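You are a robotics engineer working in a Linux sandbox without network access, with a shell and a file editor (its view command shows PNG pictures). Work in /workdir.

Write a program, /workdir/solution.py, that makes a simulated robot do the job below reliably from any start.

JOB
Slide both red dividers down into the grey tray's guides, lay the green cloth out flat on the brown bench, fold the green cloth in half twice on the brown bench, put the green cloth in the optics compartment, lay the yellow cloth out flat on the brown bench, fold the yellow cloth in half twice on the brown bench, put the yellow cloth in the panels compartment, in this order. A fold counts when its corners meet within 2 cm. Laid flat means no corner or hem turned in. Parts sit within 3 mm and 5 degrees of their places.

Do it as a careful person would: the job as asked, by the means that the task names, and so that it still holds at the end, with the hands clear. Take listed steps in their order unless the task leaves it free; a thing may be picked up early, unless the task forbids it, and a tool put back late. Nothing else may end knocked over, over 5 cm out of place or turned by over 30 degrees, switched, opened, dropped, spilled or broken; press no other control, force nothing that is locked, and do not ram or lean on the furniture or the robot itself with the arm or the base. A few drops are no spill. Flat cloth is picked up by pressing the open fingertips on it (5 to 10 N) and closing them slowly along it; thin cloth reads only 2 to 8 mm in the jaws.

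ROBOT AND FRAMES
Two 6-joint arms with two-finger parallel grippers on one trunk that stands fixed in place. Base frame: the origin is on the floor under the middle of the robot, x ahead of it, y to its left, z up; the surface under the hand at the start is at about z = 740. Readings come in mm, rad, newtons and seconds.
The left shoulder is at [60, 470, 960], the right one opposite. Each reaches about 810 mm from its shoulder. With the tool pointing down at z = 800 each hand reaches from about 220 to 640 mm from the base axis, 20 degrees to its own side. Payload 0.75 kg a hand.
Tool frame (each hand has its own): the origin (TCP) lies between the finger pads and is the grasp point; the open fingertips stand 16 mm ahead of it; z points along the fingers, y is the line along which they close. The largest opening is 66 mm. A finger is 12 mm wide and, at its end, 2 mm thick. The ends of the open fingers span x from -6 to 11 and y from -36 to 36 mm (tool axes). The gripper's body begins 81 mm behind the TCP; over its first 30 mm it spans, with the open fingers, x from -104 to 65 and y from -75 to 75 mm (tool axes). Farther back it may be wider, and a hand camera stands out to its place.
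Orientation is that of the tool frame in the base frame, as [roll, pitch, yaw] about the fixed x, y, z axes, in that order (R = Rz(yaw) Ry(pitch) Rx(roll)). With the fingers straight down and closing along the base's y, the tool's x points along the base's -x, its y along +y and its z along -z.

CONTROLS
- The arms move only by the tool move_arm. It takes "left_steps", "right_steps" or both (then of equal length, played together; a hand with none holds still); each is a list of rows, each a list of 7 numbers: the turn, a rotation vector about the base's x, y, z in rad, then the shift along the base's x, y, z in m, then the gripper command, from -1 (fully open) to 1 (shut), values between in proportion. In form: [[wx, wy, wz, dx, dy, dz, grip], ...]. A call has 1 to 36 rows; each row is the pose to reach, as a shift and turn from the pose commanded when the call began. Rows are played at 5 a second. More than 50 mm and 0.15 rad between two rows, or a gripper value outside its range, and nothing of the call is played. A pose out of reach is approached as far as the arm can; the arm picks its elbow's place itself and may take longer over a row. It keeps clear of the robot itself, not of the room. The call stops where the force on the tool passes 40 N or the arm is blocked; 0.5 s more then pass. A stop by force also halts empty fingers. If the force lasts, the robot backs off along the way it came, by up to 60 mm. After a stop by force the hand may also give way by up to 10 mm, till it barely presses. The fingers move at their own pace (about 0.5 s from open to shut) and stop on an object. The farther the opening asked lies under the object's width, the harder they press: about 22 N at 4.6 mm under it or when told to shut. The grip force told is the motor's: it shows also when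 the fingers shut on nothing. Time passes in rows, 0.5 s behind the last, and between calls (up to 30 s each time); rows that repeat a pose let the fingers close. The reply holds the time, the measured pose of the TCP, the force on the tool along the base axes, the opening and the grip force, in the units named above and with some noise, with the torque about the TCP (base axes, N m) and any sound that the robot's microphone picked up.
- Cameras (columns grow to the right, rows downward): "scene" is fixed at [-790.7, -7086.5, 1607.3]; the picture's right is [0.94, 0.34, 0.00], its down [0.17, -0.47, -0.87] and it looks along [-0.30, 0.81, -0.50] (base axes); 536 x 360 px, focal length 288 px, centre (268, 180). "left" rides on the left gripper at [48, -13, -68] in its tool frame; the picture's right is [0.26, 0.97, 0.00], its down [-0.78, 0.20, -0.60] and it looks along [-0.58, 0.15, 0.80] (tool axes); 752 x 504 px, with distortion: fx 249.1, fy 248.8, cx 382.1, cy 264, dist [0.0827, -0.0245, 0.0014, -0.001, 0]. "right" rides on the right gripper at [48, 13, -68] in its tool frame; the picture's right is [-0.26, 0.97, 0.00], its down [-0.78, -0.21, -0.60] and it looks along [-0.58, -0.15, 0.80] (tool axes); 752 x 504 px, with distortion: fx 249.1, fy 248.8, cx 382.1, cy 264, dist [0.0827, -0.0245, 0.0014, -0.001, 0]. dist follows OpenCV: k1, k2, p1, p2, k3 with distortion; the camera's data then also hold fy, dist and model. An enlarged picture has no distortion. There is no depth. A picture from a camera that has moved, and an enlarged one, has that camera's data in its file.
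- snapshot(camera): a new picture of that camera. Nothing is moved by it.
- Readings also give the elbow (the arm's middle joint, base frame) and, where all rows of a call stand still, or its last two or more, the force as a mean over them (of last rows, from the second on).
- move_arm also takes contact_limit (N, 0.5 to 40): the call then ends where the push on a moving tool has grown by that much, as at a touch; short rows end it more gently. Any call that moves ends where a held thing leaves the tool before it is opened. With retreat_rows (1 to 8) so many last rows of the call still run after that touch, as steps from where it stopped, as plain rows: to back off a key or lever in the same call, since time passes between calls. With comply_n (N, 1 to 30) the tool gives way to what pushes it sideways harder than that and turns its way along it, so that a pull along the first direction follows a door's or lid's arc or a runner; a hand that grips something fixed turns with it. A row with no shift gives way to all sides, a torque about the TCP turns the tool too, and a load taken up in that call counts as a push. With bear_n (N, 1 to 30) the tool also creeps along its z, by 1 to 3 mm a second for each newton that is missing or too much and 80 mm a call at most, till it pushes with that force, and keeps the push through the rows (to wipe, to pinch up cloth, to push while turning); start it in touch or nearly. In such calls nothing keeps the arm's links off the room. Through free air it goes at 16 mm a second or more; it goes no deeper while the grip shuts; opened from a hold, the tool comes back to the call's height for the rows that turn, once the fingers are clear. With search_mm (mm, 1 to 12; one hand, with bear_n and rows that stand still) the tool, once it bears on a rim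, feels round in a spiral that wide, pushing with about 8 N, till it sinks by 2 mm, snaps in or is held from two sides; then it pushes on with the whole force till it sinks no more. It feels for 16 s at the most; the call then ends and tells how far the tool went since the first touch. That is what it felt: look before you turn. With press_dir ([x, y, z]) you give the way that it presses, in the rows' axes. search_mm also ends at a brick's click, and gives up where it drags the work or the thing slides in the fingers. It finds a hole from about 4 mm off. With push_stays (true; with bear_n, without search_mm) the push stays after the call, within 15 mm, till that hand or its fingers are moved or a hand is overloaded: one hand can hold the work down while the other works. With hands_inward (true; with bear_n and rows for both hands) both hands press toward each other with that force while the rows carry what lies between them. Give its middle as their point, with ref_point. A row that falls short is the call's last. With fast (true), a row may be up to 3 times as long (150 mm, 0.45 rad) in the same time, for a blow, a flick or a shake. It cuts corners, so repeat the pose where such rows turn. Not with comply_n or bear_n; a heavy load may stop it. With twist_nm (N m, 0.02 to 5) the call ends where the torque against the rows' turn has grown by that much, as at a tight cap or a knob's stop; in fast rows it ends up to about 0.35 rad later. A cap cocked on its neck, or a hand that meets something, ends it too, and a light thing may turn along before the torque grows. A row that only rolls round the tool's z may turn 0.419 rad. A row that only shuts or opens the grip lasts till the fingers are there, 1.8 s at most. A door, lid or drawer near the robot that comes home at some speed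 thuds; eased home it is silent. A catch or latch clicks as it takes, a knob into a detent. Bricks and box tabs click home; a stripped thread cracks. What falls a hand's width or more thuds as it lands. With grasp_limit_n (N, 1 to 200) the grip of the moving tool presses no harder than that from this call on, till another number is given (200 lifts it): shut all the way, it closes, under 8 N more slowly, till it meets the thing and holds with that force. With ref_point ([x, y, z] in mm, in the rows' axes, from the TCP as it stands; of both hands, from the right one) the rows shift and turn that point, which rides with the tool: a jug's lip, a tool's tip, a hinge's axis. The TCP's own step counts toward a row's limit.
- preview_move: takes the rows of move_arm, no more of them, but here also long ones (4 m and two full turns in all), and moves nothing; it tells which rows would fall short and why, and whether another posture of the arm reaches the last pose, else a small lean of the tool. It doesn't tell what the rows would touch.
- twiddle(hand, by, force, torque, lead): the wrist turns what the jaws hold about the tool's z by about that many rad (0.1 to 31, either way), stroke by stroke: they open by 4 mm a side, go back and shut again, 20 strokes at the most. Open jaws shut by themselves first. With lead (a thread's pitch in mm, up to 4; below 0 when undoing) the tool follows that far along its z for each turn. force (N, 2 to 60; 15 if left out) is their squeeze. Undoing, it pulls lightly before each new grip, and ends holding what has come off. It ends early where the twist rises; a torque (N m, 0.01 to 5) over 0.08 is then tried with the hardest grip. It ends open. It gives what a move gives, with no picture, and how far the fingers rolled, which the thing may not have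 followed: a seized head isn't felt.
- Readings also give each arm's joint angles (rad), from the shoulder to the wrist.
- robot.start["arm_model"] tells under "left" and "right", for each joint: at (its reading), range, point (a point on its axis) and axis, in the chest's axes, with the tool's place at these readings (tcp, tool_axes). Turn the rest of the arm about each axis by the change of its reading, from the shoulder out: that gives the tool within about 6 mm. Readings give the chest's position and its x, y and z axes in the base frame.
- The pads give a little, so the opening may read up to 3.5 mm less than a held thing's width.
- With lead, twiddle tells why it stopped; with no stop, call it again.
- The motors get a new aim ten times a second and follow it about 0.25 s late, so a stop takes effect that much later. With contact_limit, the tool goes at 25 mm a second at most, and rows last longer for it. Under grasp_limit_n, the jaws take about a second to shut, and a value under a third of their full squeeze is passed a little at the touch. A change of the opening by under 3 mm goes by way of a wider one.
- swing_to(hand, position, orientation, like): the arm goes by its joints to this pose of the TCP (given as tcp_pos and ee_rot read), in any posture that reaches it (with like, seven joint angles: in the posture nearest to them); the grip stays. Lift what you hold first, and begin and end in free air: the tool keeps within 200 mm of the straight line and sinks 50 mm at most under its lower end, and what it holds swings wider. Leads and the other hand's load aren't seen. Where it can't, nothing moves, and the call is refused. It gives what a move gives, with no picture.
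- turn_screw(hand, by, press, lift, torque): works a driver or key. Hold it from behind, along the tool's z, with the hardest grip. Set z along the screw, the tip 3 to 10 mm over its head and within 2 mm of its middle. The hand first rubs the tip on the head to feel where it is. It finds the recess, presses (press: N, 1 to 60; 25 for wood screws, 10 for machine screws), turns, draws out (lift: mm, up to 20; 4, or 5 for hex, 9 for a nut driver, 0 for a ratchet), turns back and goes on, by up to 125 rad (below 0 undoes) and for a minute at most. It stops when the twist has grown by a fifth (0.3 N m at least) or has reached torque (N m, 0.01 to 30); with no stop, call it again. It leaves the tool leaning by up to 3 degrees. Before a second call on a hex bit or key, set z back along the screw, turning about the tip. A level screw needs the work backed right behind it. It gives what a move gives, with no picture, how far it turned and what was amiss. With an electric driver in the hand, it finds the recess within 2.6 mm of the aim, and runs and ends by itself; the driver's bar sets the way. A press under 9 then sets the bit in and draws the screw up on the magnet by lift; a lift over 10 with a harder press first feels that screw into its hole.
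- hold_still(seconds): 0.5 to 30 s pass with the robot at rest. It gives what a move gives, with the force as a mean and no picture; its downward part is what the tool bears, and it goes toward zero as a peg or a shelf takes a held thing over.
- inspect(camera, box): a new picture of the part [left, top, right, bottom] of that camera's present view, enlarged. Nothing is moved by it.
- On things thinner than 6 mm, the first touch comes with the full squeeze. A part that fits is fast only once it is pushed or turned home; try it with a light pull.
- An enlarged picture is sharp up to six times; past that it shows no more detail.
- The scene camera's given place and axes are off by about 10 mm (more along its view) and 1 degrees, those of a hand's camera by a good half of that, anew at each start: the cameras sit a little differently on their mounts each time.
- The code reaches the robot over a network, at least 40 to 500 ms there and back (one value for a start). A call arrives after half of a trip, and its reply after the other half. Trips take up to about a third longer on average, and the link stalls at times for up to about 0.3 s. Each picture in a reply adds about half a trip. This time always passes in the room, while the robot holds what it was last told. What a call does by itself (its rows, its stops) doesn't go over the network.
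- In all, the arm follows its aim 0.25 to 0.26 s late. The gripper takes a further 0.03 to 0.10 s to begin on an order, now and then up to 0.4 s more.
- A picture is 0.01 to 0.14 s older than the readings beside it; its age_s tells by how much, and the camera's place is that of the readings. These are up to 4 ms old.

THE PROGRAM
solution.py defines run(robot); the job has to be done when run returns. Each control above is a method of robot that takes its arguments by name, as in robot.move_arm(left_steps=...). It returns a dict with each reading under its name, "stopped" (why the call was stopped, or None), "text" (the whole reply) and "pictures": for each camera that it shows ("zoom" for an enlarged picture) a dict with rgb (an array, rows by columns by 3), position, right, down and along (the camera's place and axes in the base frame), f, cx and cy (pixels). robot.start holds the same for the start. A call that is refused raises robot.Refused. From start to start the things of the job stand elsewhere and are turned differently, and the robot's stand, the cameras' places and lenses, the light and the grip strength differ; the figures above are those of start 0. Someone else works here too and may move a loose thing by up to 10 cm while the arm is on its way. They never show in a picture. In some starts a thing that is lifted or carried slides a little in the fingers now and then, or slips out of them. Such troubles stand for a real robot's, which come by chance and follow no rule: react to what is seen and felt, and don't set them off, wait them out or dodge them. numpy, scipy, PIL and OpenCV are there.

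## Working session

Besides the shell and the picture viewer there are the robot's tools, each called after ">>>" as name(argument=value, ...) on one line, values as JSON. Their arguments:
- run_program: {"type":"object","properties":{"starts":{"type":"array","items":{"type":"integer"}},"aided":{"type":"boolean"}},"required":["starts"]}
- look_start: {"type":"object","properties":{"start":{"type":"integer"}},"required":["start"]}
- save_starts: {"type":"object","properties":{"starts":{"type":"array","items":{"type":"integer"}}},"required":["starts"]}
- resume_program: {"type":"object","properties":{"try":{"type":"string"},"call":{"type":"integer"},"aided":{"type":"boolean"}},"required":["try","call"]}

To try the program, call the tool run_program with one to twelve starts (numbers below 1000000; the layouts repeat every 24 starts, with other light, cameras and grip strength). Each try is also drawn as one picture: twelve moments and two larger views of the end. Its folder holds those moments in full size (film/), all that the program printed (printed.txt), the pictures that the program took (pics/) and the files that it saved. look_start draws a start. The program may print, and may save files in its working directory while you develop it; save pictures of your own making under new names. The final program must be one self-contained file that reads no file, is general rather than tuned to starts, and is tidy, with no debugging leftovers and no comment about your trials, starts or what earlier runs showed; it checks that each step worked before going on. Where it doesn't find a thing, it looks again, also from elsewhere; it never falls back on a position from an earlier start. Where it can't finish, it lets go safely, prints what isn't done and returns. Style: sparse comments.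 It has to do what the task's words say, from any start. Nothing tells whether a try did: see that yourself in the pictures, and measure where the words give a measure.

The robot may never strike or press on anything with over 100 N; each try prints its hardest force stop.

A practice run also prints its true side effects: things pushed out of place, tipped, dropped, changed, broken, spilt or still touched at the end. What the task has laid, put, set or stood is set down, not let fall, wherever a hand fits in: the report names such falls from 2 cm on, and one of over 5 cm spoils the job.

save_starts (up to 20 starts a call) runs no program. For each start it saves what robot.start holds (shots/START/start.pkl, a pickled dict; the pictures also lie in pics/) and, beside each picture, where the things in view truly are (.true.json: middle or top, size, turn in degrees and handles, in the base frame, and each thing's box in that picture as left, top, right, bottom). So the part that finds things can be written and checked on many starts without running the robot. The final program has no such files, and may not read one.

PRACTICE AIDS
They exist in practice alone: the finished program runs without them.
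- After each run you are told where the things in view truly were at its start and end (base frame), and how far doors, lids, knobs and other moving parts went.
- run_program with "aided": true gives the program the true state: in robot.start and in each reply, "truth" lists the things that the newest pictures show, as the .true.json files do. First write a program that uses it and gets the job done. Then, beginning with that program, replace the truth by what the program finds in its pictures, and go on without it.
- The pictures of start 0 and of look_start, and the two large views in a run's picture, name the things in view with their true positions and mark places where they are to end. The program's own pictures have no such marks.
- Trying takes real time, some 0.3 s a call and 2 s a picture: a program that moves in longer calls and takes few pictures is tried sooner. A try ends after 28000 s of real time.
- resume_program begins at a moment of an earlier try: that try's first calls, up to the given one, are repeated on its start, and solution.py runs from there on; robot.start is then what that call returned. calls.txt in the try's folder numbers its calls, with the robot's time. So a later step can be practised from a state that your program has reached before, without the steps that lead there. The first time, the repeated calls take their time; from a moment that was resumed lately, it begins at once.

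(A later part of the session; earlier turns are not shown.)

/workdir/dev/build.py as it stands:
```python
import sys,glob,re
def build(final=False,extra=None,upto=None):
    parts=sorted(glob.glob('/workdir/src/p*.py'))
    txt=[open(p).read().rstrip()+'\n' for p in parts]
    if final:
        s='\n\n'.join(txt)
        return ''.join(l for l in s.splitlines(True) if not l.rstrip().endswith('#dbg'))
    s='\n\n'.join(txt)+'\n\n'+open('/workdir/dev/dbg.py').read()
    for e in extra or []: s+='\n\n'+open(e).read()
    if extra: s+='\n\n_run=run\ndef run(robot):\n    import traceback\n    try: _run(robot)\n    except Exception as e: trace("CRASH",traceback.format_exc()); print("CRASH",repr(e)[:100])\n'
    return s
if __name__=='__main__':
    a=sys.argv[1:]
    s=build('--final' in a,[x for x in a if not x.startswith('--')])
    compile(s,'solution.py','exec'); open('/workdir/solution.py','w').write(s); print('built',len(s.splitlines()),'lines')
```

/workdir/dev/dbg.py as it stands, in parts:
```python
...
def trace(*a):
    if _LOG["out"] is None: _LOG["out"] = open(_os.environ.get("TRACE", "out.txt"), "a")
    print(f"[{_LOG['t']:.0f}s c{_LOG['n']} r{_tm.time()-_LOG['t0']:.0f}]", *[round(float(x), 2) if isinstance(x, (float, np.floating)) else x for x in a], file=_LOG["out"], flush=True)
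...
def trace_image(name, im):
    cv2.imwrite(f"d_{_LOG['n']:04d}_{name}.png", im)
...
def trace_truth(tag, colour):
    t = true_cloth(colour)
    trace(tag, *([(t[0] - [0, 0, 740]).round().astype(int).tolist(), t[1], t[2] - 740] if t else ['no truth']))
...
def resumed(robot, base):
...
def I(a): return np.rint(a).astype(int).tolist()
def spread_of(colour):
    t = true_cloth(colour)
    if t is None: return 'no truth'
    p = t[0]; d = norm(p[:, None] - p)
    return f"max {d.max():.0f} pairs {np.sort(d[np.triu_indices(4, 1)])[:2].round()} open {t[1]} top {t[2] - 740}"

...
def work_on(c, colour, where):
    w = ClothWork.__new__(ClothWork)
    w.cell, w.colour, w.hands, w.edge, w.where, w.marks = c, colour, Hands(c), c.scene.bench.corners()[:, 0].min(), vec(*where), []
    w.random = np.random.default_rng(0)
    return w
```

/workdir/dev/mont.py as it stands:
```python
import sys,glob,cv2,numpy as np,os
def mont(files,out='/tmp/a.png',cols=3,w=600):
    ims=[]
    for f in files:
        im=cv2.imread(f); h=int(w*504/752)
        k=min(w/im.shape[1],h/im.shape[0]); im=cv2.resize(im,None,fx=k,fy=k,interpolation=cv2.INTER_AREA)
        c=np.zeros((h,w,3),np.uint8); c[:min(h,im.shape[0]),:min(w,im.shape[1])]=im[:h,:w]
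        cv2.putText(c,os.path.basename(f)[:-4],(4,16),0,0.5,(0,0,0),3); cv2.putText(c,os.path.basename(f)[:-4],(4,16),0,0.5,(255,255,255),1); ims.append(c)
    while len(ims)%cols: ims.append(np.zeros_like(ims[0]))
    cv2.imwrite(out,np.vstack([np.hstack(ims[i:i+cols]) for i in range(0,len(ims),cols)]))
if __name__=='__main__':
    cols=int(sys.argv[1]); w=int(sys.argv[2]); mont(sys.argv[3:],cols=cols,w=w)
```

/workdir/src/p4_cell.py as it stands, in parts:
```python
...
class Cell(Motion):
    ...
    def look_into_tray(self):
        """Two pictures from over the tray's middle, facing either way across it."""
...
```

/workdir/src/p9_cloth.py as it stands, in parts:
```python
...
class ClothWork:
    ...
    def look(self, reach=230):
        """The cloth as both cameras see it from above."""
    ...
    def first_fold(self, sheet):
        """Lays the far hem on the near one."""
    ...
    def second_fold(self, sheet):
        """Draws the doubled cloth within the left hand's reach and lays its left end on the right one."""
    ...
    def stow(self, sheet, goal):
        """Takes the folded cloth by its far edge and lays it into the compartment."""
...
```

```bash
cd /workdir; cat src/p9*.py; cat dev/dbg.py; for f in 12 13 14 15; do echo "--- x$f"; cat dev/x$f.py; done
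```

```text
MOST_LAYS = 24
END_SHARE = 0.5


class ClothWork:
    """Spreads, folds and stows one cloth."""

    def __init__(self, cell, colour, views):
        self.cell, self.colour, self.hands = cell, colour, Hands(cell)
        self.edge = cell.scene.bench.corners()[:, 0].min()
        self.where = Sheet(views, colour, cell.scene.tray, cell.scene.bench.centre, reach=(400, 650), cell=4, height=10).centre
        self.random = np.random.default_rng(0)
        # Where the hands last let go, and how likely it was a corner that they held.
        self.marks = []

    def beside_tray(self, width):
        """The y nearest to the robot's middle at which something this wide lies clear of the tray."""
        return max(self.cell.scene.tray.corners()[:, 1].max() + 25 + width / 2, 0)

    @property
    def place(self):
        """The middle of the flat cloth."""
        return vec(max(self.edge + 13, 280) + CLOTH_SIDE / 2, self.beside_tray(CLOTH_SIDE))

    def look(self, reach=230):
        """The cloth as both cameras see it from above."""
        cell = self.cell
        for _ in range(3):
            target = raised(self.where)
            cell.go({arm: (*cell.viewpoint(arm, target), MAX_OPENING) for arm in cell.arms}, rest=1)
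            around = raised(self.where + reach * direction(np.arange(8) * np.pi / 4))
            views = [cell.snap(arm, around if reach < 400 else None) for arm in cell.arms]
            sheet = Sheet(views, self.colour, cell.scene.tray, self.where)
            inside = norm(sheet.outline - self.where).max() < reach + 10
            self.where = sheet.centre
            if inside or sheet.sure.mean() > 0.97:
                break
            reach = 400
        trace_sheet(self, sheet)  #dbg
        return sheet

    def on_bench(self, xy):
        return self.cell.scene.bench.clearance(xy) < -20 and xy[0] > 262

    def rated_tips(self, sheet):
        """The tips. What hung lowest is a corner, and now lies farthest from where the hands let go."""
        first = []
        if self.marks:
            offsets = sheet.outline - self.marks[0][0]
            first = [np.argmax(offsets[:, 0] if len(self.marks) > 1 else norm(offsets))]
        tips = sheet.tips(*first)
        for tip in tips:
            tip.held = False
        for xy, trust in self.marks:
            tip = min(tips, key=lambda tip: norm(tip.xy - xy))
            if norm(tip.xy - xy) < 60:
                tip.trust, tip.held = max(0.8 * trust, 0.25) * np.interp(tip.angle, [1.8, 2.4], [1, 0.4]), True
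        if first:
            tips[0].trust = np.interp(tips[0].angle, [1.9, 2.5], [1, 0.5])
        return [tip for tip in tips if sheet.sure[tip.index]][:7]

    def choose_pair(self, sheet, doubt):
        """Grips at the two tips that are most likely the ends of one hem."""
        options, doubled = [], sheet.cover < 0.56
        for a, b in permutations(self.rated_tips(sheet), 2):
            length, stray = norm(b.xy - a.xy), sheet.waviness(a, b)
            # A square corner of a doubled cloth may be two corners.
            grips = [(top_grip if doubled and tip.angle > 1.25 and not tip.held else tip_grip)(tip) for tip in (a, b)]
            worth = a.trust * b.trust * np.interp(length, [120, 200, 245, 280, 310], [0, 0.7, 1, 1, 0.6])
            if a.held and b.held:
                worth *= 0.3 if doubled else 0.8
            flaws = stray / 30 + abs(length - CLOTH_SIDE) / 40 + np.maximum(vec(a.angle, b.angle) - 1.75, 0).sum()
            if flaws < 2:
                worth = max(worth, (2 - flaws) * (1 if doubled else 0.5))
                if min(a.angle, b.angle) > 1.0 and not doubled:
                    options.append((worth + 2 - flaws - 0.3 * (a.held + b.held), hem_grips(sheet, a.index, b.index)))
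            options.append((worth, grips))
        options = [(worth * np.exp(doubt * self.random.normal()), grips) for worth, grips in options
                   if worth > 0 and all(self.on_bench(grip.xy) for grip in grips)]
        for worth, grips in sorted(options, key=lambda option: -option[0])[:10]:
            choices = [dict(zip(self.cell.arms, order)) for order in (grips, grips[::-1])
                       if unit(order[0].xy - order[1].xy)[1] > -0.35]
            plans = [(plan[0], choice) for choice in choices for plan in [self.hands.plan(choice)] if plan]
            if plans:
                trace("pair", worth, [(g.xy.round().tolist(), g.opening, round(float(g.trust), 2)) for g in grips])  #dbg
                return min(plans, key=lambda plan: plan[0])[1]
        return None

    def lay(self, grips, sheet):
        """Lifts the cloth with both hands and lays it down toward the robot."""
        cell, hands = self.cell, self.hands
        by_hem = grips[cell.left].scoops
        hands.take(grips, sheet if by_hem else None)
        trace_cloth(self, "took")  #dbg
        self.marks = []
        yaws = hands.lift_pair(raised((FLING_START, self.place[1]), 280))
        hands.check_hold(grips)
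        if by_hem:
            yaws = {arm: -arm.side * np.pi / 2 for arm in yaws}
        hands.stretch(CLOTH_SIDE - 2 * CORNER_INSET if by_hem else 1.4 * CLOTH_SIDE)
        hands.check_hold(grips)
        y = self.beside_tray(norm(cell.left.tip - cell.right.tip) + 2 * CORNER_INSET)
        hands.fling(y, self.place[0] - CLOTH_SIDE / 2 + HEM_OVERHANG + 12 * (not by_hem), yaws)
        trace_cloth(self, "laid")  #dbg
        self.marks = [(arm.tip[:2], grips[arm].trust) for arm in cell.arms]
        self.where = vec(self.place[0], y)
        hands.release(cell.arms, vec(-1, 0), 12)

    def lift_by_tip(self, sheet, arm, missed=0):
        """Takes a tip with one hand, or a heap by its middle, and lifts the cloth clear of the bench."""
        tips = sorted(self.rated_tips(sheet), key=lambda tip: -tip.trust * norm(tip.xy - sheet.centre) * self.random.uniform(1, 1.3))
        grips = [(top_grip if missed % 2 or tip.angle > 1.3 else tip_grip)(tip) for tip in tips]
        heap = [Grip(xy, across(direction(arm.bearing(xy))), 60, 0.3)
                for xy in [sheet.centre] + [(sheet.centre + tip.xy) / 2 for tip in tips]]
        for grip in heap + grips if missed > 1 else grips + heap:
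            if self.on_bench(grip.xy) and self.hands.plan({arm: grip}):
                break
        else:
            raise Failure(f"the {self.colour} cloth is out of reach")
        self.hands.take({arm: grip})
        self.marks = []
        inward = arm.shoulder[:2] + direction(arm.bearing(arm.tip)) * np.clip(norm((arm.tip - arm.shoulder)[:2]), 330, 560)
        inward[0] = max(inward[0], self.edge + 60)
        self.cell.move({arm: [self.hands.held_pose(arm, raised(arm.tip, 170), *yaw_and_lean(arm.pose[1])),
                              self.hands.held_pose(arm, raised(inward, 365), arm.bearing(arm.tip))]}, step=30)
        self.hands.check_hold([arm])

    def draw_out(self, arm):
        """Lays the cloth that hangs from this hand out in a line that both hands reach."""
        cell, hands, way = self.cell, self.hands, vec(0, arm.side)
        start = vec(self.place[0] - 5, self.beside_tray(200) - 85 if arm is cell.left else self.beside_tray(400) + 130)
        top = raised(start, 365)
        cell.move({arm: [hands.held_pose(arm, raised(arm.tip, 365), arm.bearing(arm.tip)), hands.held_pose(arm, top, arm.bearing(top))],
                   cell.other(arm): [(*cell.viewpoint(cell.other(arm), raised(start, 110), height=300, back=350), MAX_OPENING)]},
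                  step=30, rest=3)
        hands.check_hold([arm])
        length = np.clip(hang_length(cell.snap(cell.other(arm)), self.colour, arm.tip), 170, 360)
        trace("hang", length)  #dbg
        path = [(0, min(length + 15, 365)), (25, length - 20), (0.6 * length, 0.42 * length), (length, 30), (length + 25, 8)]
        cell.move({arm: [hands.held_pose(arm, raised(start + way * far, height), arm.bearing(start), -0.4 * way * far / length)
                         for far, height in path]}, step=22, rest=1)
        self.marks = [(arm.tip[:2], 0.6)]
        self.where = start + way * (length / 2 + 25)
        hands.release([arm], way)

    def make_room(self, other_cloth):
        """Moves this cloth out of the way of the work on the other one."""
        cell, arm = self.cell, self.cell.left
        zones = [Box(raised(self.place + [100, 0]), np.eye(3), [265, 170, 1]), Box(raised(self.place + [-20, 140]), np.eye(3), [90, 200, 1])]
        for attempt in range(5):
            sheet = self.look()
            if min(zone.clearance(sheet.outline).min() for zone in zones) > 15 - 10 * attempt:
                return
            grid = Plan(cell.scene.bench.centre, (350, 600), 15).xy.reshape(-1, 2)
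            grid = grid[np.abs(norm(grid - arm.shoulder[:2]) - 490) < 130]
            room = np.min([zone.clearance(grid) for zone in zones]
                          + [norm(grid - other_cloth) - 90, -cell.scene.bench.clearance(grid)], 0)
            goal = grid[np.argmax(np.minimum(room, 150) - 0.05 * norm(grid - self.place))]
            trace("park", goal, room.max())  #dbg
            try:
                self.lift_by_tip(sheet, arm, attempt)
                cell.move({arm: [self.hands.held_pose(arm, raised(goal, height), arm.bearing(goal))
                                 for height in (365, 365, 365, 200, 20)]}, step=22, rest=1)
                self.where = goal
            except Failure as failure:
                trace_failure(failure)  #dbg
            self.put_down()

    def lies_flat(self, sheet):
        corners = quadrangle(sheet.outline)
        gaps = norm(sheet.outline[:, None] - corners).min(0)
        return sheet.cover > 0.96 and np.abs(side_lengths(corners) - CLOTH_SIDE).max() < 10 and gaps.max() < 11 \
            and norm(sheet.centre - self.place) < 25

    def spread(self):
        """Lifts and lays the cloth till it lies flat."""
        cell, best, stale, missed = self.cell, 0.0, 0, 0
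        for _ in range(MOST_LAYS):
            sheet = self.look()
            if sheet.cover > 0.9 and self.lies_flat(sheet):
                return sheet
            best, stale = (sheet.cover, 0) if sheet.cover > best + 0.03 else (best, stale + 1)
            overhangs = cell.scene.bench.clearance(sheet.outline).max() > -3 and sheet.cover < 0.8
            try:
                grips = None if overhangs or sheet.cover < 0.7 and stale > 4 or sheet.cover < 0.33 and not self.marks else self.choose_pair(sheet, 0.1 * stale + 0.3 * missed)
                if grips:
                    self.lay(grips, sheet)
                else:
                    arm = cell.left if sheet.centre[1] > -60 else cell.right
                    self.lift_by_tip(sheet, arm, missed + overhangs)
                    self.draw_out(arm)
                    best = 0.0
                missed = 0
            except Failure as failure:
                trace_failure(failure)  #dbg
                missed += 1
                self.put_down()
        raise Failure(f"the {self.colour} cloth doesn't lie flat")

    def put_down(self):
        """Lowers whatever the hands hold to the bench, and lets go."""
        cell, hands = self.cell, self.hands
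        holding = [arm for arm in cell.arms if hands.holds(arm)]
        with suppress(Failure):
            if len(holding) == 1 and holding[0].tip[2] > BENCH_Z + 150:
                return self.draw_out(holding[0])
        if holding:
            self.where = np.mean([arm.tip[:2] for arm in holding], 0)
            with suppress(Failure):
                cell.move({arm: [hands.held_pose(arm, raised(arm.tip, 14), *yaw_and_lean(arm.pose[1]))] for arm in holding}, step=22)
        cell.let_go()

    def turn_over(self, goals, lean):
        """Carries the held edge in an arc, like a page, till the hands are at these points; lets go there."""
        cell, hands, paths = self.cell, self.hands, {}
        for arm, goal in goals.items():
            start, (yaw, leaning) = arm.tip[:2], yaw_and_lean(arm.pose[1])
            way, half = unit(goal - start), norm(goal - start) / 2
            mirrored = yaw - 2 * wrap(yaw - heading(across(way)), np.pi)
            last = np.clip(leaning @ across(way), -0.3, 0.3) * across(way) - lean * way
            arc = [(0.125, 0.35 * half), (0.3, 0.58 * half), (0.5, 0.8 * half), (0.7, 0.58 * half), (0.875, 0.33 * half), (1, 10)]
            paths[arm] = [hands.held_pose(arm, raised(start + share * (goal - start), height), yaw + share * (mirrored - yaw),
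                                          leaning + share * (last - leaning), wanted=0.3) for share, height in arc]
        cell.move(paths, step=14, rest=1)
        hands.check_hold(goals)
        cell.settle({arm: path[-1] for arm, path in paths.items()}, within=2, tries=1)
        trace_cloth(self, "turned")  #dbg
        hands.release(goals, way)

    def first_fold(self, sheet):
        """Lays the far hem on the near one."""
        far_left, near_left, near_right, far_right = quadrangle(sheet.outline)
        near = unit(near_left - near_right)
        left, right = self.cell.arms
        ends = (norm(sheet.outline - corner).argmin() for corner in (far_right, far_left))
        self.hands.take(dict(zip((right, left), hem_grips(sheet, *ends))), sheet)
        trace_cloth(self, "took")  #dbg
        self.turn_over({left: near_left - CORNER_INSET * near - HEM_OVERHANG * across(near),
                        right: near_right + CORNER_INSET * near - HEM_OVERHANG * across(near)}, 0.6)
        self.where = (near_left + near_right) / 2 - across(near) * CLOTH_SIDE / 4

    def second_fold(self, sheet):
        """Draws the doubled cloth within the left hand's reach and lays its left end on the right one."""
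        cell, arm = self.cell, self.cell.left
        far_left, near_left, near_right, far_right = quadrangle(sheet.outline)
        outward = unit(near_left + far_left - near_right - far_right)
        self.hands.take({arm: scoop(near_left + END_SHARE * (far_left - near_left), outward, END_DEPTH)}, sheet)
        trace_cloth(self, "took")  #dbg
        goal = near_right + END_SHARE * (far_right - near_right) + END_OVERHANG * outward
        draw = next(d for d in range(0, 200, 10) if norm(goal + d * outward - arm.shoulder[:2]) < 590)
        if draw:
            cell.move({arm: [(raised(arm.tip[:2] + (draw + 10) * outward, 20), arm.pose[1])]}, step=10, rest=1)
            trace_cloth(self, f"drawn {draw}")  #dbg
        self.turn_over({arm: goal + draw * outward}, 0.0)
        self.where = goal + (draw + CLOTH_SIDE / 4 - END_OVERHANG) * outward

    def stow(self, sheet, goal):
        """Takes the folded cloth by its far edge and lays it into the compartment."""
        cell, hands, arm = self.cell, self.hands, self.cell.right
        far_left, _, _, far_right = quadrangle(sheet.outline)
        outward, way = across(unit(far_right - far_left)), -cell.scene.tray.R[:2, 1] * np.sign(cell.scene.tray.R[1, 1])
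        hands.take({arm: scoop((far_left + far_right) / 2, outward, PACK_DEPTH)}, sheet)
        trace_cloth(self, "took")  #dbg
        start, (yaw, lean) = arm.tip[:2], yaw_and_lean(arm.pose[1])
        length, turned = CLOTH_SIDE / 2 - PACK_OVERHANG, yaw + wrap(heading(way) - heading(outward))
        end = goal + way * (CLOTH_SIDE / 4 - PACK_OVERHANG)
        over = end - way * (length + 10)
        path = [(start - outward * 0.3 * length, 0.6 * length, yaw, lean), (start - outward * 0.7 * length, length + 15, yaw, lean),
                (start - outward * 0.7 * length, length + 60, yaw, lean), (over, length + 60, turned, 0 * way), (over, length + 15, turned, 0 * way)]
        cell.move({arm: [hands.held_pose(arm, raised(xy, height), *turn) for xy, height, *turn in path]}, step=16, rest=2)
        trace_cloth(self, "hanging")  #dbg
        hands.check_hold([arm])
        path = [(over + way * 15, length - 10, 0), (end - way * 0.45 * length, 0.5 * length, 0.2), (end - way * 8, 28, 0.35), (end, 17, 0.35)]
        cell.move({arm: [hands.held_pose(arm, raised(xy, height), turned, -way * lean) for xy, height, lean in path]}, step=10, rest=1)
        trace_cloth(self, "laid")  #dbg
        hands.release([arm], way, 0)
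import pickle as _pk, time as _tm, os as _os
np.set_printoptions(precision=2, suppress=True, linewidth=200)
_LOG = {"t": 0.0, "n": 0, "t0": _tm.time(), "pics": 0, "out": None, "truth": None}
def trace(*a):
    if _LOG["out"] is None: _LOG["out"] = open(_os.environ.get("TRACE", "out.txt"), "a")
    print(f"[{_LOG['t']:.0f}s c{_LOG['n']} r{_tm.time()-_LOG['t0']:.0f}]", *[round(float(x), 2) if isinstance(x, (float, np.floating)) else x for x in a], file=_LOG["out"], flush=True)
def _rec(*a):
    with open("rec.pkl", "ab") as f: _pk.dump(a, f)
def trace_call(steps, options):
    _rec("call", steps, options)
def trace_reply(m, reply):
    _LOG["t"] = reply["time_s"]; _LOG["n"] += 1
    _rec("reply", {k: v for k, v in reply.items() if k != "pictures"})
    if reply["stopped"]: trace("STOP", reply["stopped"][:110])
    for line in reply["text"].splitlines():
        if "sound" in line or "heard" in line or "short" in line or "reach" in line: trace("TEXT", line[:200])
def trace_view(view, reply, tag):
    _LOG["n"] += 1; _LOG["pics"] += 1; _LOG["truth"] = reply.get("truth")
    view.id = _LOG["n"]
    _rec("view", _LOG["n"], tag, view.arm.name, dict(K=view.K, dist=view.dist, told=view.told, p=view.p, R=view.R, q=view.arm.q, width=view.width, mount=view.arm.mount), reply.get("truth"))
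def truth(name):
    return [t for t in _LOG["truth"] or [] if t["name"] == name]
def trace_image(name, im):
    cv2.imwrite(f"d_{_LOG['n']:04d}_{name}.png", im)
def trace_box(view, *boxes):
    im = view.rgb[..., ::-1].copy()
    for box, col in zip(boxes[::-1], [(0, 255, 0), (255, 200, 0)]):
        c = box.corners()
        for i, j in box.outline(view.p):
            px = view.project(np.linspace(c[i], c[j], 20)); cv2.polylines(im, [np.rint(px * 16).astype(np.int32)], False, col, 1, cv2.LINE_AA, 4)
    cv2.imwrite(f"d_{_LOG['n']:04d}_box.jpg", im)
def true_cloth(colour):
    t = truth(colour + ' cloth')
    return (np.array(t[0]['own_corners']) + _LOG.get('off', 0), t[0]['lies_open'], t[0]['top_z']) if t else None
def trace_truth(tag, colour):
    t = true_cloth(colour)
    trace(tag, *([(t[0] - [0, 0, 740]).round().astype(int).tolist(), t[1], t[2] - 740] if t else ['no truth']))
def trace_cloth(work, tag):
    if not _LOG.get('aided'): return
    c = work.cell
    arms = [a for a in c.arms if a.opening == 0] or c.arms
    c.snap(arms[0])
    trace_truth(tag + ' ' + ' '.join(f"{a.name[0]}{(a.tip - [0, 0, 740]).round().astype(int).tolist()}w{a.width}" for a in arms), work.colour)
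def trace_sheet(work, sh):
    ims = []
    for v in sh.views:
        px = v.project(raised(sh.plan.xy, 2)).astype(np.float32)
        ims.append(cv2.remap(v.rgb[..., ::-1], px[..., 0], px[..., 1], cv2.INTER_LINEAR))
    im = np.max(ims, 0).copy()
    cv2.polylines(im, [np.rint(sh.plan.cells(sh.outline)).astype(np.int32)], True, (255, 255, 255), 1)
    for t in sh.tips()[:7]: cv2.circle(im, tuple(int(x) for x in sh.plan.cells(t.xy)), int(2 + 8 * t.trust), (0, 0, 255), 1)
    t = true_cloth(work.colour)
    if t:
        for p in t[0]: cv2.drawMarker(im, tuple(int(x) for x in sh.plan.cells(p)), (255, 0, 0), cv2.MARKER_CROSS, 7, 1)
    cx, cy = np.clip(sh.plan.cells(sh.centre).astype(int), 150, im.shape[0] - 150)
    cv2.imwrite(f"d_{_LOG['n']:04d}_sheet.jpg", np.rot90(im[cy - 150:cy + 150, cx - 150:cx + 150][::-1], 1))
    try:
        q = quadrangle(sh.outline)
        trace(f"look {work.colour} area {sh.cover:.3f} sure {sh.sure.mean():.2f} sides", side_lengths(q).round(), 'gaps', norm(sh.outline[:, None] - q).min(0).round(1), q.round().astype(int).tolist())
    except Exception as e: trace('look', sh.cover, repr(e))
    trace_truth('   truth', work.colour)
def trace_start(robot, c):
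    b = [t for t in robot.start.get('truth', []) if t['name'] == 'brown bench']
    _LOG['aided'] = 'truth' in robot.start
    if b: _LOG['off'] = np.r_[c.scene.bench.centre[:2] - b[0]['top'][:2], 0]
    _pk.dump(({a.name: (a.errors, a.mount, a.told_mount) for a in c.arms}, [(b.centre, b.R, b.half) for b in (c.scene.bench, c.scene.tray)], _LOG.get('off')), open('state.pkl', 'wb'))
class _Proxy:
    def __init__(s, robot, start): s.r, s.start = robot, start
    def __getattr__(s, k): return getattr(s.r, k)
def resumed(robot, base):
    st = int(base.split('start')[-1])
    c = Cell(_Proxy(robot, _pk.load(open(f'/workdir/shots/{st}/start.pkl', 'rb'))))
    arms, boxes, _LOG['off'] = _pk.load(open(f'/workdir/runs/{base}/state.pkl', 'rb'))
    _LOG['aided'] = True
    for a in c.arms:
        a.errors, a.mount, a.told_mount = arms[a.name]; a.read(robot.start); a.aimed = a.fine_q
        a.opening = 0 if a.width < 14 else a.width
    c.scene = Scene.__new__(Scene); c.scene.bench, c.scene.tray = [Box(*b) for b in boxes]
    _pk.dump((arms, boxes, _LOG['off']), open('state.pkl', 'wb'))
    return c
def next_job():
    L = open('/workdir/dev/queue.txt').read().splitlines()
    open('/workdir/dev/queue.txt', 'w').write('\n'.join(L[1:]))
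    return L[0]
def result(*a):
    print(_os.path.basename(_os.getcwd()), *a, file=open('/workdir/dev/results.txt', 'a'), flush=True)

def I(a): return np.rint(a).astype(int).tolist()
def spread_of(colour):
    t = true_cloth(colour)
    if t is None: return 'no truth'
    p = t[0]; d = norm(p[:, None] - p)
    return f"max {d.max():.0f} pairs {np.sort(d[np.triu_indices(4, 1)])[:2].round()} open {t[1]} top {t[2] - 740}"

def trace_failure(f):
    import traceback
    trace("FAIL", f, '<', ' '.join(f"{x.name}" for x in traceback.extract_tb(f.__traceback__)[1:]))
def lay_variant(work, way, far, near): return way

def trace_miss(h, grips):
    for a in grips:
        if not h.holds(a): trace_image('miss', h.cell.snap(a).rgb[..., ::-1])
def work_on(c, colour, where):
    w = ClothWork.__new__(ClothWork)
    w.cell, w.colour, w.hands, w.edge, w.where, w.marks = c, colour, Hands(c), c.scene.bench.corners()[:, 0].min(), vec(*where), []
    w.random = np.random.default_rng(0)
    return w
--- x12
MOST_LAYS=12
def run(robot):
    c=Cell(robot); views=c.survey(); trace_start(robot,c)
    views=[views[i] for i in (0,1,8,9,14,15,16,17)]
    DividerWork(c,views).run()
    c.let_go()
    g,y=ClothWork(c,'green',views),ClothWork(c,'yellow',views)
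    y.make_room(g.where)
    for k,w in enumerate((g,y)):
        sheet=w.spread(); trace('RES flat',spread_of(w.colour))
        try:
            w.first_fold(sheet); sheet=w.look(190); trace('RES F1',spread_of(w.colour))
            w.second_fold(sheet); sheet=w.look(150); trace('RES F2',spread_of(w.colour))
            t=c.scene.tray; goal=sorted([t.centre[:2]+s*112*t.R[:2,0] for s in (1,-1)],key=lambda p:p[0])[k]
            w.stow(sheet,goal); c.look_into_tray(); trace('RES stow',spread_of(w.colour)); trace_truth('END '+str(I(goal)),w.colour)
        except Failure as f: trace('RES FAIL',f); trace_failure(f); w.put_down(); return
    c.let_go()
--- x13
def run(robot):
    c=resumed(robot,'035_start4'); w=work_on(c,'green',(400,0)); w.marks=[(vec(308,101),.8),(vec(307,-102),.8)]
    for k in range(7):
        sheet=w.look(); trace('RES',k,w.lies_flat(sheet),sheet.cover)
        try: w.lay(w.choose_pair(sheet,0),sheet)
        except Failure as f: trace_failure(f); w.put_down()
    sheet=w.look(); trace('RES',k,w.lies_flat(sheet),sheet.cover)
--- x14
def corners_now(c):
    c.snap(c.left); t=true_cloth('green')
    if t is None: c.snap(c.right); t=true_cloth('green')
    return t[0]-[0,0,740],t[1],t[2]-740
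def run(robot):
    c=resumed(robot,'038_start4'); w=work_on(c,'green',(400,0)); h=w.hands
    yaws={a:-a.side*np.pi/2 for a in c.arms}; span=norm(c.left.tip-c.right.tip); near=293
    def P(x,z,lean=0.3): return h.pair_poses(raised((x,0),z),span,yaws,lean=(lean,0))
    tail=[(near+45,35,.5),(near+22,15,.6),(near,10,.6)]
    V={'same':(545,267,[(635,262)]+tail,dict(step=32)),
       'slow':(635,275,tail,dict(step=12)),
       'pause32':(635,275,tail,dict(step=32)),
       'graze':(635,275,[(620,232),(550,218)]+tail,dict(step=18)),
       'fling70':(450,275,[(635,275),(near+70,60,.5)]+tail[1:],dict(step=70,turn=.3,fast=True)),
       'fling110':(420,275,[(635,262),(near+70,50,.5)]+tail[1:],dict(step=110,turn=.3,fast=True)),
       'same2':(545,267,[(635,262)]+tail,dict(step=32))}
    for k,(name,(x0,z0,way,opt)) in enumerate(V.items()):
        h.move_pair(([P(380,150)] if k else [])+[P(x0,z0)],step=30,rest=6 if k else 1)
        hang=corners_now(c)[0]; low=np.argsort(hang[:,2])[:2]; low=low[np.argsort(-hang[low,1])]; tips=I(c.left.tip-[0,0,740])
        h.move_pair([P(*x) for x in way],rest=2,**opt)
        t=corners_now(c)
        trace('RES',name,tips,'hang',I(hang[low]),'laid',I(t[0][low]),'sep',round(norm(t[0][low[0]]-t[0][low[1]])),t[1],c.left.width,c.right.width)
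--- x15
MOST_LAYS=6
def run(robot):
    c=resumed(robot,'035_start4'); w=work_on(c,'green',(400,0)); w.marks=[(vec(308,101),.8),(vec(307,-102),.8)]
    sheet=w.spread(); trace('RES flat',spread_of(w.colour))
    w.first_fold(sheet); sheet=w.look(190); trace('RES F1',spread_of(w.colour))
    w.second_fold(sheet); sheet=w.look(150); trace('RES F2',spread_of(w.colour))
    t=c.scene.tray; goal=sorted([t.centre[:2]+s*112*t.R[:2,0] for s in (1,-1)],key=lambda p:p[0])[0]
    w.stow(sheet,goal); v=c.look_into_tray(); trace('RES stow',spread_of(w.colour)); trace_truth('END '+str(I(goal)),w.colour)
    trace_image('tray',np.hstack([x.rgb[...,::-1] for x in v]))
```

```bash
cd /workdir; ls runs/040_start4 | head -30; sed -n 275,300p runs/040_start4/calls.txt | cut -c1-150; grep -n "c10[0-9] " runs/040_start4/out.txt | cut -c1-260; cat src/p5*.py
```

```text
calls.txt
d_0003_sheet.jpg
d_0023_sheet.jpg
d_0043_sheet.jpg
d_0063_sheet.jpg
d_0083_sheet.jpg
d_0103_sheet.jpg
d_0121_sheet.jpg
film
film.png
out.txt
pics
printed.txt
rec.pkl
solution.py
state.pkl
275 490.5 s move_arm
276 493.7 s move_arm
277 495.2 s move_arm
278 495.3 s snapshot
279 498.9 s move_arm
280 500.8 s move_arm
281 502.8 s move_arm
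282 504.9 s move_arm
283 505.0 s snapshot
284 506.6 s move_arm
285 508.6 s move_arm
286 511.1 s move_arm
287 511.2 s inspect
288 511.5 s inspect
289 517.1 s move_arm
290 517.2 s snapshot
291 517.5 s snapshot
292 518.8 s move_arm
293 519.9 s move_arm
294 521.0 s move_arm
295 522.2 s move_arm
296 525.5 s move_arm
297 527.0 s move_arm
298 527.1 s snapshot
299 532.3 s move_arm
300 535.5 s move_arm
56:[511s c103 r239] look green area 0.989 sure 1.00 sides [259. 257. 255. 267.] gaps [3.9 0.5 5.  3.7] [[517, 141], [259, 121], [283, -135], [537, -125]]
57:[511s c103 r239]    truth [[256, 122, 1], [518, 138, 1], [537, -126, 1], [276, -126, 6]] 0.97 10.0
58:[511s c103 r239] RES 5 True 0.99
59:[511s c103 r239] pair 2.29 [([504.0, 129.0], 32.0, 1.0), ([273.0, 115.0], 32.0, 1.0)]
60:[517s c105 r243] shift [1.56 1.09] 0.46
61:[517s c106 r244] shift [3.13 2.23] 0.61
GRIP_INSET = 48.0
GRIP_DEPTH = 22.0


def red_edges(view, others=()):
    """The outline of what is red, but for that of these other dividers."""
    image, masks = view.colours()[0], view.masks()
    points, normals = edge_points(masks["red"], image[..., 0] - 1.25 * image[..., 1], 2)
    outside = points + 4 * normals
    keep = ~sample(view.fingers(3) | masks["green"] | masks["yellow"], outside)
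    edges = view.edges(points[keep], normals[keep])
    for box in others:
        edges = edges.without(box.corners()[box.outline(view.p)], view.p, view.R, 3.5 / norm(box.centre - view.p))
    return edges


def fit_held(box, pose, sights):
    """A divider in the fingers: where it was, unless a slid or turned one explains clearly more."""
    fits = [(1.12, fit_box(box, sights, [1.5, 0.5, 1.2, 0.02, 0.015, 0.008], (0.02, 0.01, 0.005))[0])]
    for angle in (0, 0.12, -0.12, 0.3, -0.3):
        turn = pose[1][:, 1] * angle
        guess = box.moved((rot(turn) - np.eye(3)) @ (box.centre - pose[0] + 10 * pose[1][:, 2]), turn)
        fits.append((1, fit_box(guess, sights, [8, 0.3, 6, 0.01, 0.12, 0.005], (0.12, 0.06, 0.03, 0.015, 0.008, 0.004))[0]))

    def support(fit):
        which = [edges.match(fit.corners()[fit.outline(p)], p, R, 0.006)[1] for edges, p, R in sights]
        return np.sqrt(np.bincount(np.concatenate(which), minlength=1)).sum()

    trace("fit_held", [round(support(fit), 1) for _, fit in fits])  #dbg
    return max(fits, key=lambda fit: fit[0] * support(fit[1]))[1]


def red_share(box, views):
    """The share of the box that shows red, of what no finger hides."""
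    inner = np.array([[x, y, z] for x in np.linspace(-0.93, 0.93, 15) for y in (-0.4, 0.4) for z in (-0.7, 0, 0.7)])
    red = seen = 0
    for view in views:
        pixels = view.project(box.centre + (inner * box.half) @ box.R.T)
        masks = view.masks()
        clear = view.shows(pixels) & ~sample(view.fingers(3) | masks["green"] | masks["yellow"], pixels)
        red, seen = red + sample(masks["red"], pixels)[clear].sum(), seen + clear.sum()
    return red / max(seen, 20)


def stands(box):
    return abs(box.R[2, 2]) > 0.94


def find_dividers(views, bench):
    """The dividers that the views show, standing or lying, as boxes."""
    plan = Plan(bench.centre, np.ptp(bench.corners(), axis=0)[:2] / 2, 3)
    heights = (8, 22, 38, 55)
    red, seen = np.zeros((2, len(heights)) + plan.xy.shape[:2])
    for view in views:
        masks = view.masks()
        clear = ~(view.fingers(3) | masks["green"] | masks["yellow"])
        for i, height in enumerate(heights):
            laid = plan.lookup(view, height)
            red[i] += laid(masks["red"])
            seen[i] += laid(clear)
    filled = (red >= 0.7 * seen) & (red >= 1)
    sights = [(red_edges(view), view.p, view.R) for view in views]
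    standing, flat = np.eye(3), rot(vec(np.pi / 2, 0, 0))
    found = []
    for cases, least in (([(filled[:3].all(0), standing, 22)], 0.88),
                         ([(filled[0], flat, 7), (filled[1], flat, 24), (filled[2], flat, 40),
                           (filled[1:3].all(0), standing, 30), (filled[2:].all(0), standing, 52)], 0.7)):
        boxes = [fit_box(guess, sights, [15, 6, 6, 0.3, 0.1, 0.1], (0.06, 0.03, 0.015, 0.008, 0.005))[0]
                 for footprint, *pose in cases for guess in divider_guesses(plan, footprint, *pose)]
        boxes = [box for box in boxes if red_share(box, views) > 0.8]
        while boxes and len(found) < 2:
            support, share, box = max(((*explained(box, sights), box) for box in boxes), key=lambda fit: fit[0] * fit[1] ** 2)
            trace("candidate", box.centre, box.R[2], support, share)  #dbg
            boxes.remove(box)
            if support > 40 and share > least and all(norm(other.centre - box.centre) > 25 for other in found):
                found.append(box)
                sights = [(edges.without(box.corners()[box.outline(p)], p, R, 0.012), p, R) for edges, p, R in sights]
        if len(found) == 2:
            break
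    trace("dividers", [(b.centre, round(np.degrees(heading(b.R[:, 0])), 1), round(b.R[2, 2], 2)) for b in found])  #dbg
    return found


def divider_guesses(plan, footprint, posture, height):
    for blob in blobs(footprint, 60)[:3]:
        xy = plan.xy[blob]
        for _ in range(2):
            if len(xy) >= 60:
                centre, yaw, reach = longest_strip(xy, 2 * np.abs(posture[1]) @ DIVIDER_HALF)
                for along in (reach[0] + DIVIDER_HALF[0], reach[1] - DIVIDER_HALF[0]):
                    guess = Box(raised(centre + direction(yaw) * along, height), rot_z(yaw) @ posture, DIVIDER_HALF)
                    yield guess
                xy = xy[guess.clearance(xy) > 8]


def explained(box, sights):
    """How many edge points lie right on a box's outline, and their share of those round it."""
    counts = [sum(len(edges.match(box.corners()[box.outline(p)], p, R, tolerance)[0]) for edges, p, R in sights)
              for tolerance in (0.005, 0.04)]
    return counts[0], counts[0] / max(counts[1], 1)


def longest_strip(xy, width):
    """The middle, heading and ends of the strip of this width that holds most of the points."""
    best = (0,)
    for yaw in np.arange(0, np.pi, 0.03):
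        side = np.sort(xy @ across(direction(yaw)))
        counts = np.searchsorted(side, side + width) - np.arange(len(side))
        if counts.max() > best[0]:
            best = counts.max(), yaw, side[counts.argmax()] + width / 2
    _, yaw, side = best
    inside = xy[np.abs(xy @ across(direction(yaw)) - side) <= width / 2 + 0.1]
    along = (inside - inside.mean(0)) @ direction(yaw)
    return inside.mean(0), yaw, (along.min(), along.max())


def cloth_near(views, points, radius=14):
    """Whether most views that show the surroundings of one of these points show cloth there."""
    ring = points[:, None, :2] + radius * direction(np.arange(8) * np.pi / 4)
    cloth = seen = 0
    for view in views:
        pixels, masks = view.project(raised(ring, 6)), view.masks()
        shown = [sample(mask, pixels) & view.shows(pixels) for mask in (masks["green"] | masks["yellow"], masks["wood"])]
        cloth, seen = cloth + shown[0], seen + (shown[0] | shown[1])
    return bool((cloth > 0.75 * seen).any())
```

View /workdir/start0/pics/000_right.png

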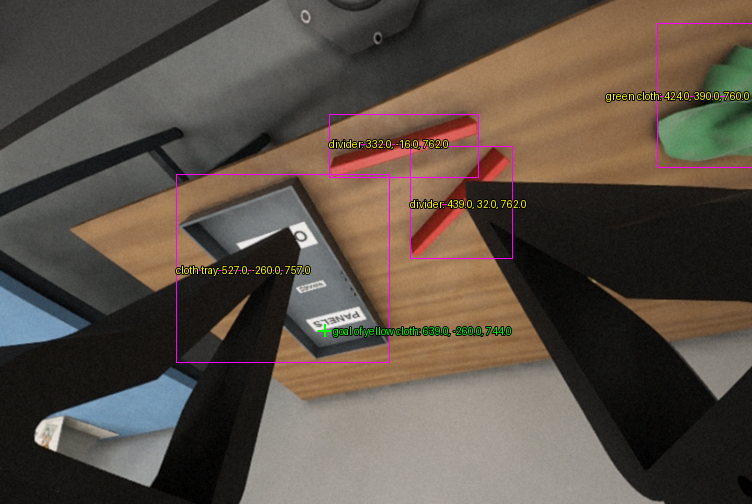

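```bash
cd /workdir; cat > dev/x16.py <<'E'
def run(robot):
    c=resumed(robot,'040_start4'); w=work_on(c,'green',(400,0))
    sheet=w.look(); trace('RES flat',spread_of(w.colour))
    w.first_fold(sheet); sheet=w.look(190); trace('RES F1',spread_of(w.colour))
    w.second_fold(sheet); sheet=w.look(150); trace('RES F2',spread_of(w.colour))
    t=c.scene.tray; goal=sorted([t.centre[:2]+s*112*t.R[:2,0] for s in (1,-1)],key=lambda p:p[0])[0]
    w.stow(sheet,goal); v=c.look_into_tray(); trace('RES stow',spread_of(w.colour)); trace_truth('END '+str(I(goal)),w.colour)
    trace_image('tray',np.hstack([x.rgb[...,::-1] for x in v]))
E
python dev/build.py dev/x16.py
```

```text
built 2085 lines
```

>>> resume_program(try="040_start4", call=288, aided=true)

```text
start 4: the program ran to its end; ended at 528 s after 13 calls; force stops 0; side effects: optics cloth is still touched; picture: runs/041_start4/film.png
truly, at the start (base frame, mm): divider middle [348.0, -4.0, 762.0], turned 78.0 degrees; divider middle [535.0, -49.0, 762.0], turned 160.0 degrees; green cloth middle [342.0, 351.0, 758.0], its own corners [[341.0, 342.0, 740.0], [301.0, 293.0, 761.0], [333.0, 328.0, 807.0], [436.0, 407.0, 741.0]], 26% lying open; brown bench top [585.0, 0.0, 740.0], turned -90.0 degrees; optics compartment top [365.0, -310.0, 744.0], turned -90.0 degrees; yellow cloth middle [586.0, 267.0, 756.0], its own corners [[526.0, 355.0, 746.0], [574.0, 286.0, 740.0], [597.0, 140.0, 741.0], [635.0, 279.0, 750.0]], 22% lying open; panels compartment top [589.0, -310.0, 744.0], turned -90.0 degrees; cloth tray middle [477.0, -310.0, 757.0], turned -90.0 degrees
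truly, at the end (base frame, mm): divider middle [498.0, -310.0, 766.0], turned 90.0 degrees; divider middle [456.0, -310.0, 766.0], turned 90.0 degrees; green cloth middle [388.0, 1.0, 742.0], its own corners [[250.0, 123.0, 741.0], [511.0, 129.0, 741.0], [503.0, -126.0, 751.0], [268.0, -126.0, 747.0]], 93% lying open; brown bench top [585.0, 0.0, 740.0], turned -90.0 degrees; yellow cloth middle [591.0, 338.0, 754.0], its own corners [[582.0, 351.0, 740.0], [589.0, 335.0, 741.0], [650.0, 283.0, 741.0], [620.0, 352.0, 748.0]], 20% lying open; cloth tray middle [477.0, -310.0, 757.0], turned -90.0 degrees
CRASH Failure("the left hand doesn't hold the cloth")
```

```bash
cd /workdir; cut -c1-260 runs/041_start4/out.txt | head -30; ls runs/041_start4; python dev/mont.py 2 700 runs/041_start4/d_*miss.png runs/041_start4/d_*sheet.jpg
```

```text
[513s c3 r258] look green area 0.989 sure 1.00 sides [259. 257. 255. 267.] gaps [3.7 1.3 4.3 2.8] [[517, 141], [259, 121], [283, -135], [537, -125]]
[513s c3 r258]    truth [[256, 122, 1], [518, 138, 1], [537, -126, 1], [276, -126, 6]] 0.97 10.0
[513s c3 r258] RES flat max 375 pairs [249. 261.] open 0.97 top 10.0
[517s c5 r261] shift [ 0.61 -0.31] 0.63
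[517s c6 r262] shift [0.82 2.11] 0.48
[525s c11 r271] closed [([4.8, -2.4, 3.6], 5.0), ([2.7, 2.4, 2.6], 0.0)]
[527s c12 r274] took [('r', 1.6, 91, np.float64(0.31)), ('l', 0.0, -85, np.float64(0.16))]
[527s c13 r275] CRASH Traceback (most recent call last):
  File "solution.py", line 2084, in run
    try: _run(robot)
         ~~~~^^^^^^^
  File "solution.py", line 2074, in run
    w.first_fold(sheet); sheet=w.look(190); trace('RES F1',spread_of(w.colour))
    ~~~~~~~~~~~~^^^^^^^
  File "solution.py", line 1919, in first_fold
    self.hands.take(dict(zip((right, left), hem_grips(sheet, *ends))), sheet)
    ~~~~~~~~~~~~~~~^^^^^^^^^^^^^^^^^^^^^^^^^^^^^^^^^^^^^^^^^^^^^^^^^^^^^^^^^^
  File "solution.py", line 1591, in take
    self.check_hold(grips)
    ~~~~~~~~~~~~~~~^^^^^^^
  File "solution.py", line 1600, in check_hold
    raise Failure(f"the {arm.name} hand doesn't hold the cloth")
<run_path>.Failure: the left hand doesn't hold the cloth

calls.txt
d_0003_sheet.jpg
d_0013_miss.png
film
film.png
out.txt
pics
printed.txt
rec.pkl
solution.py
state.pkl
```

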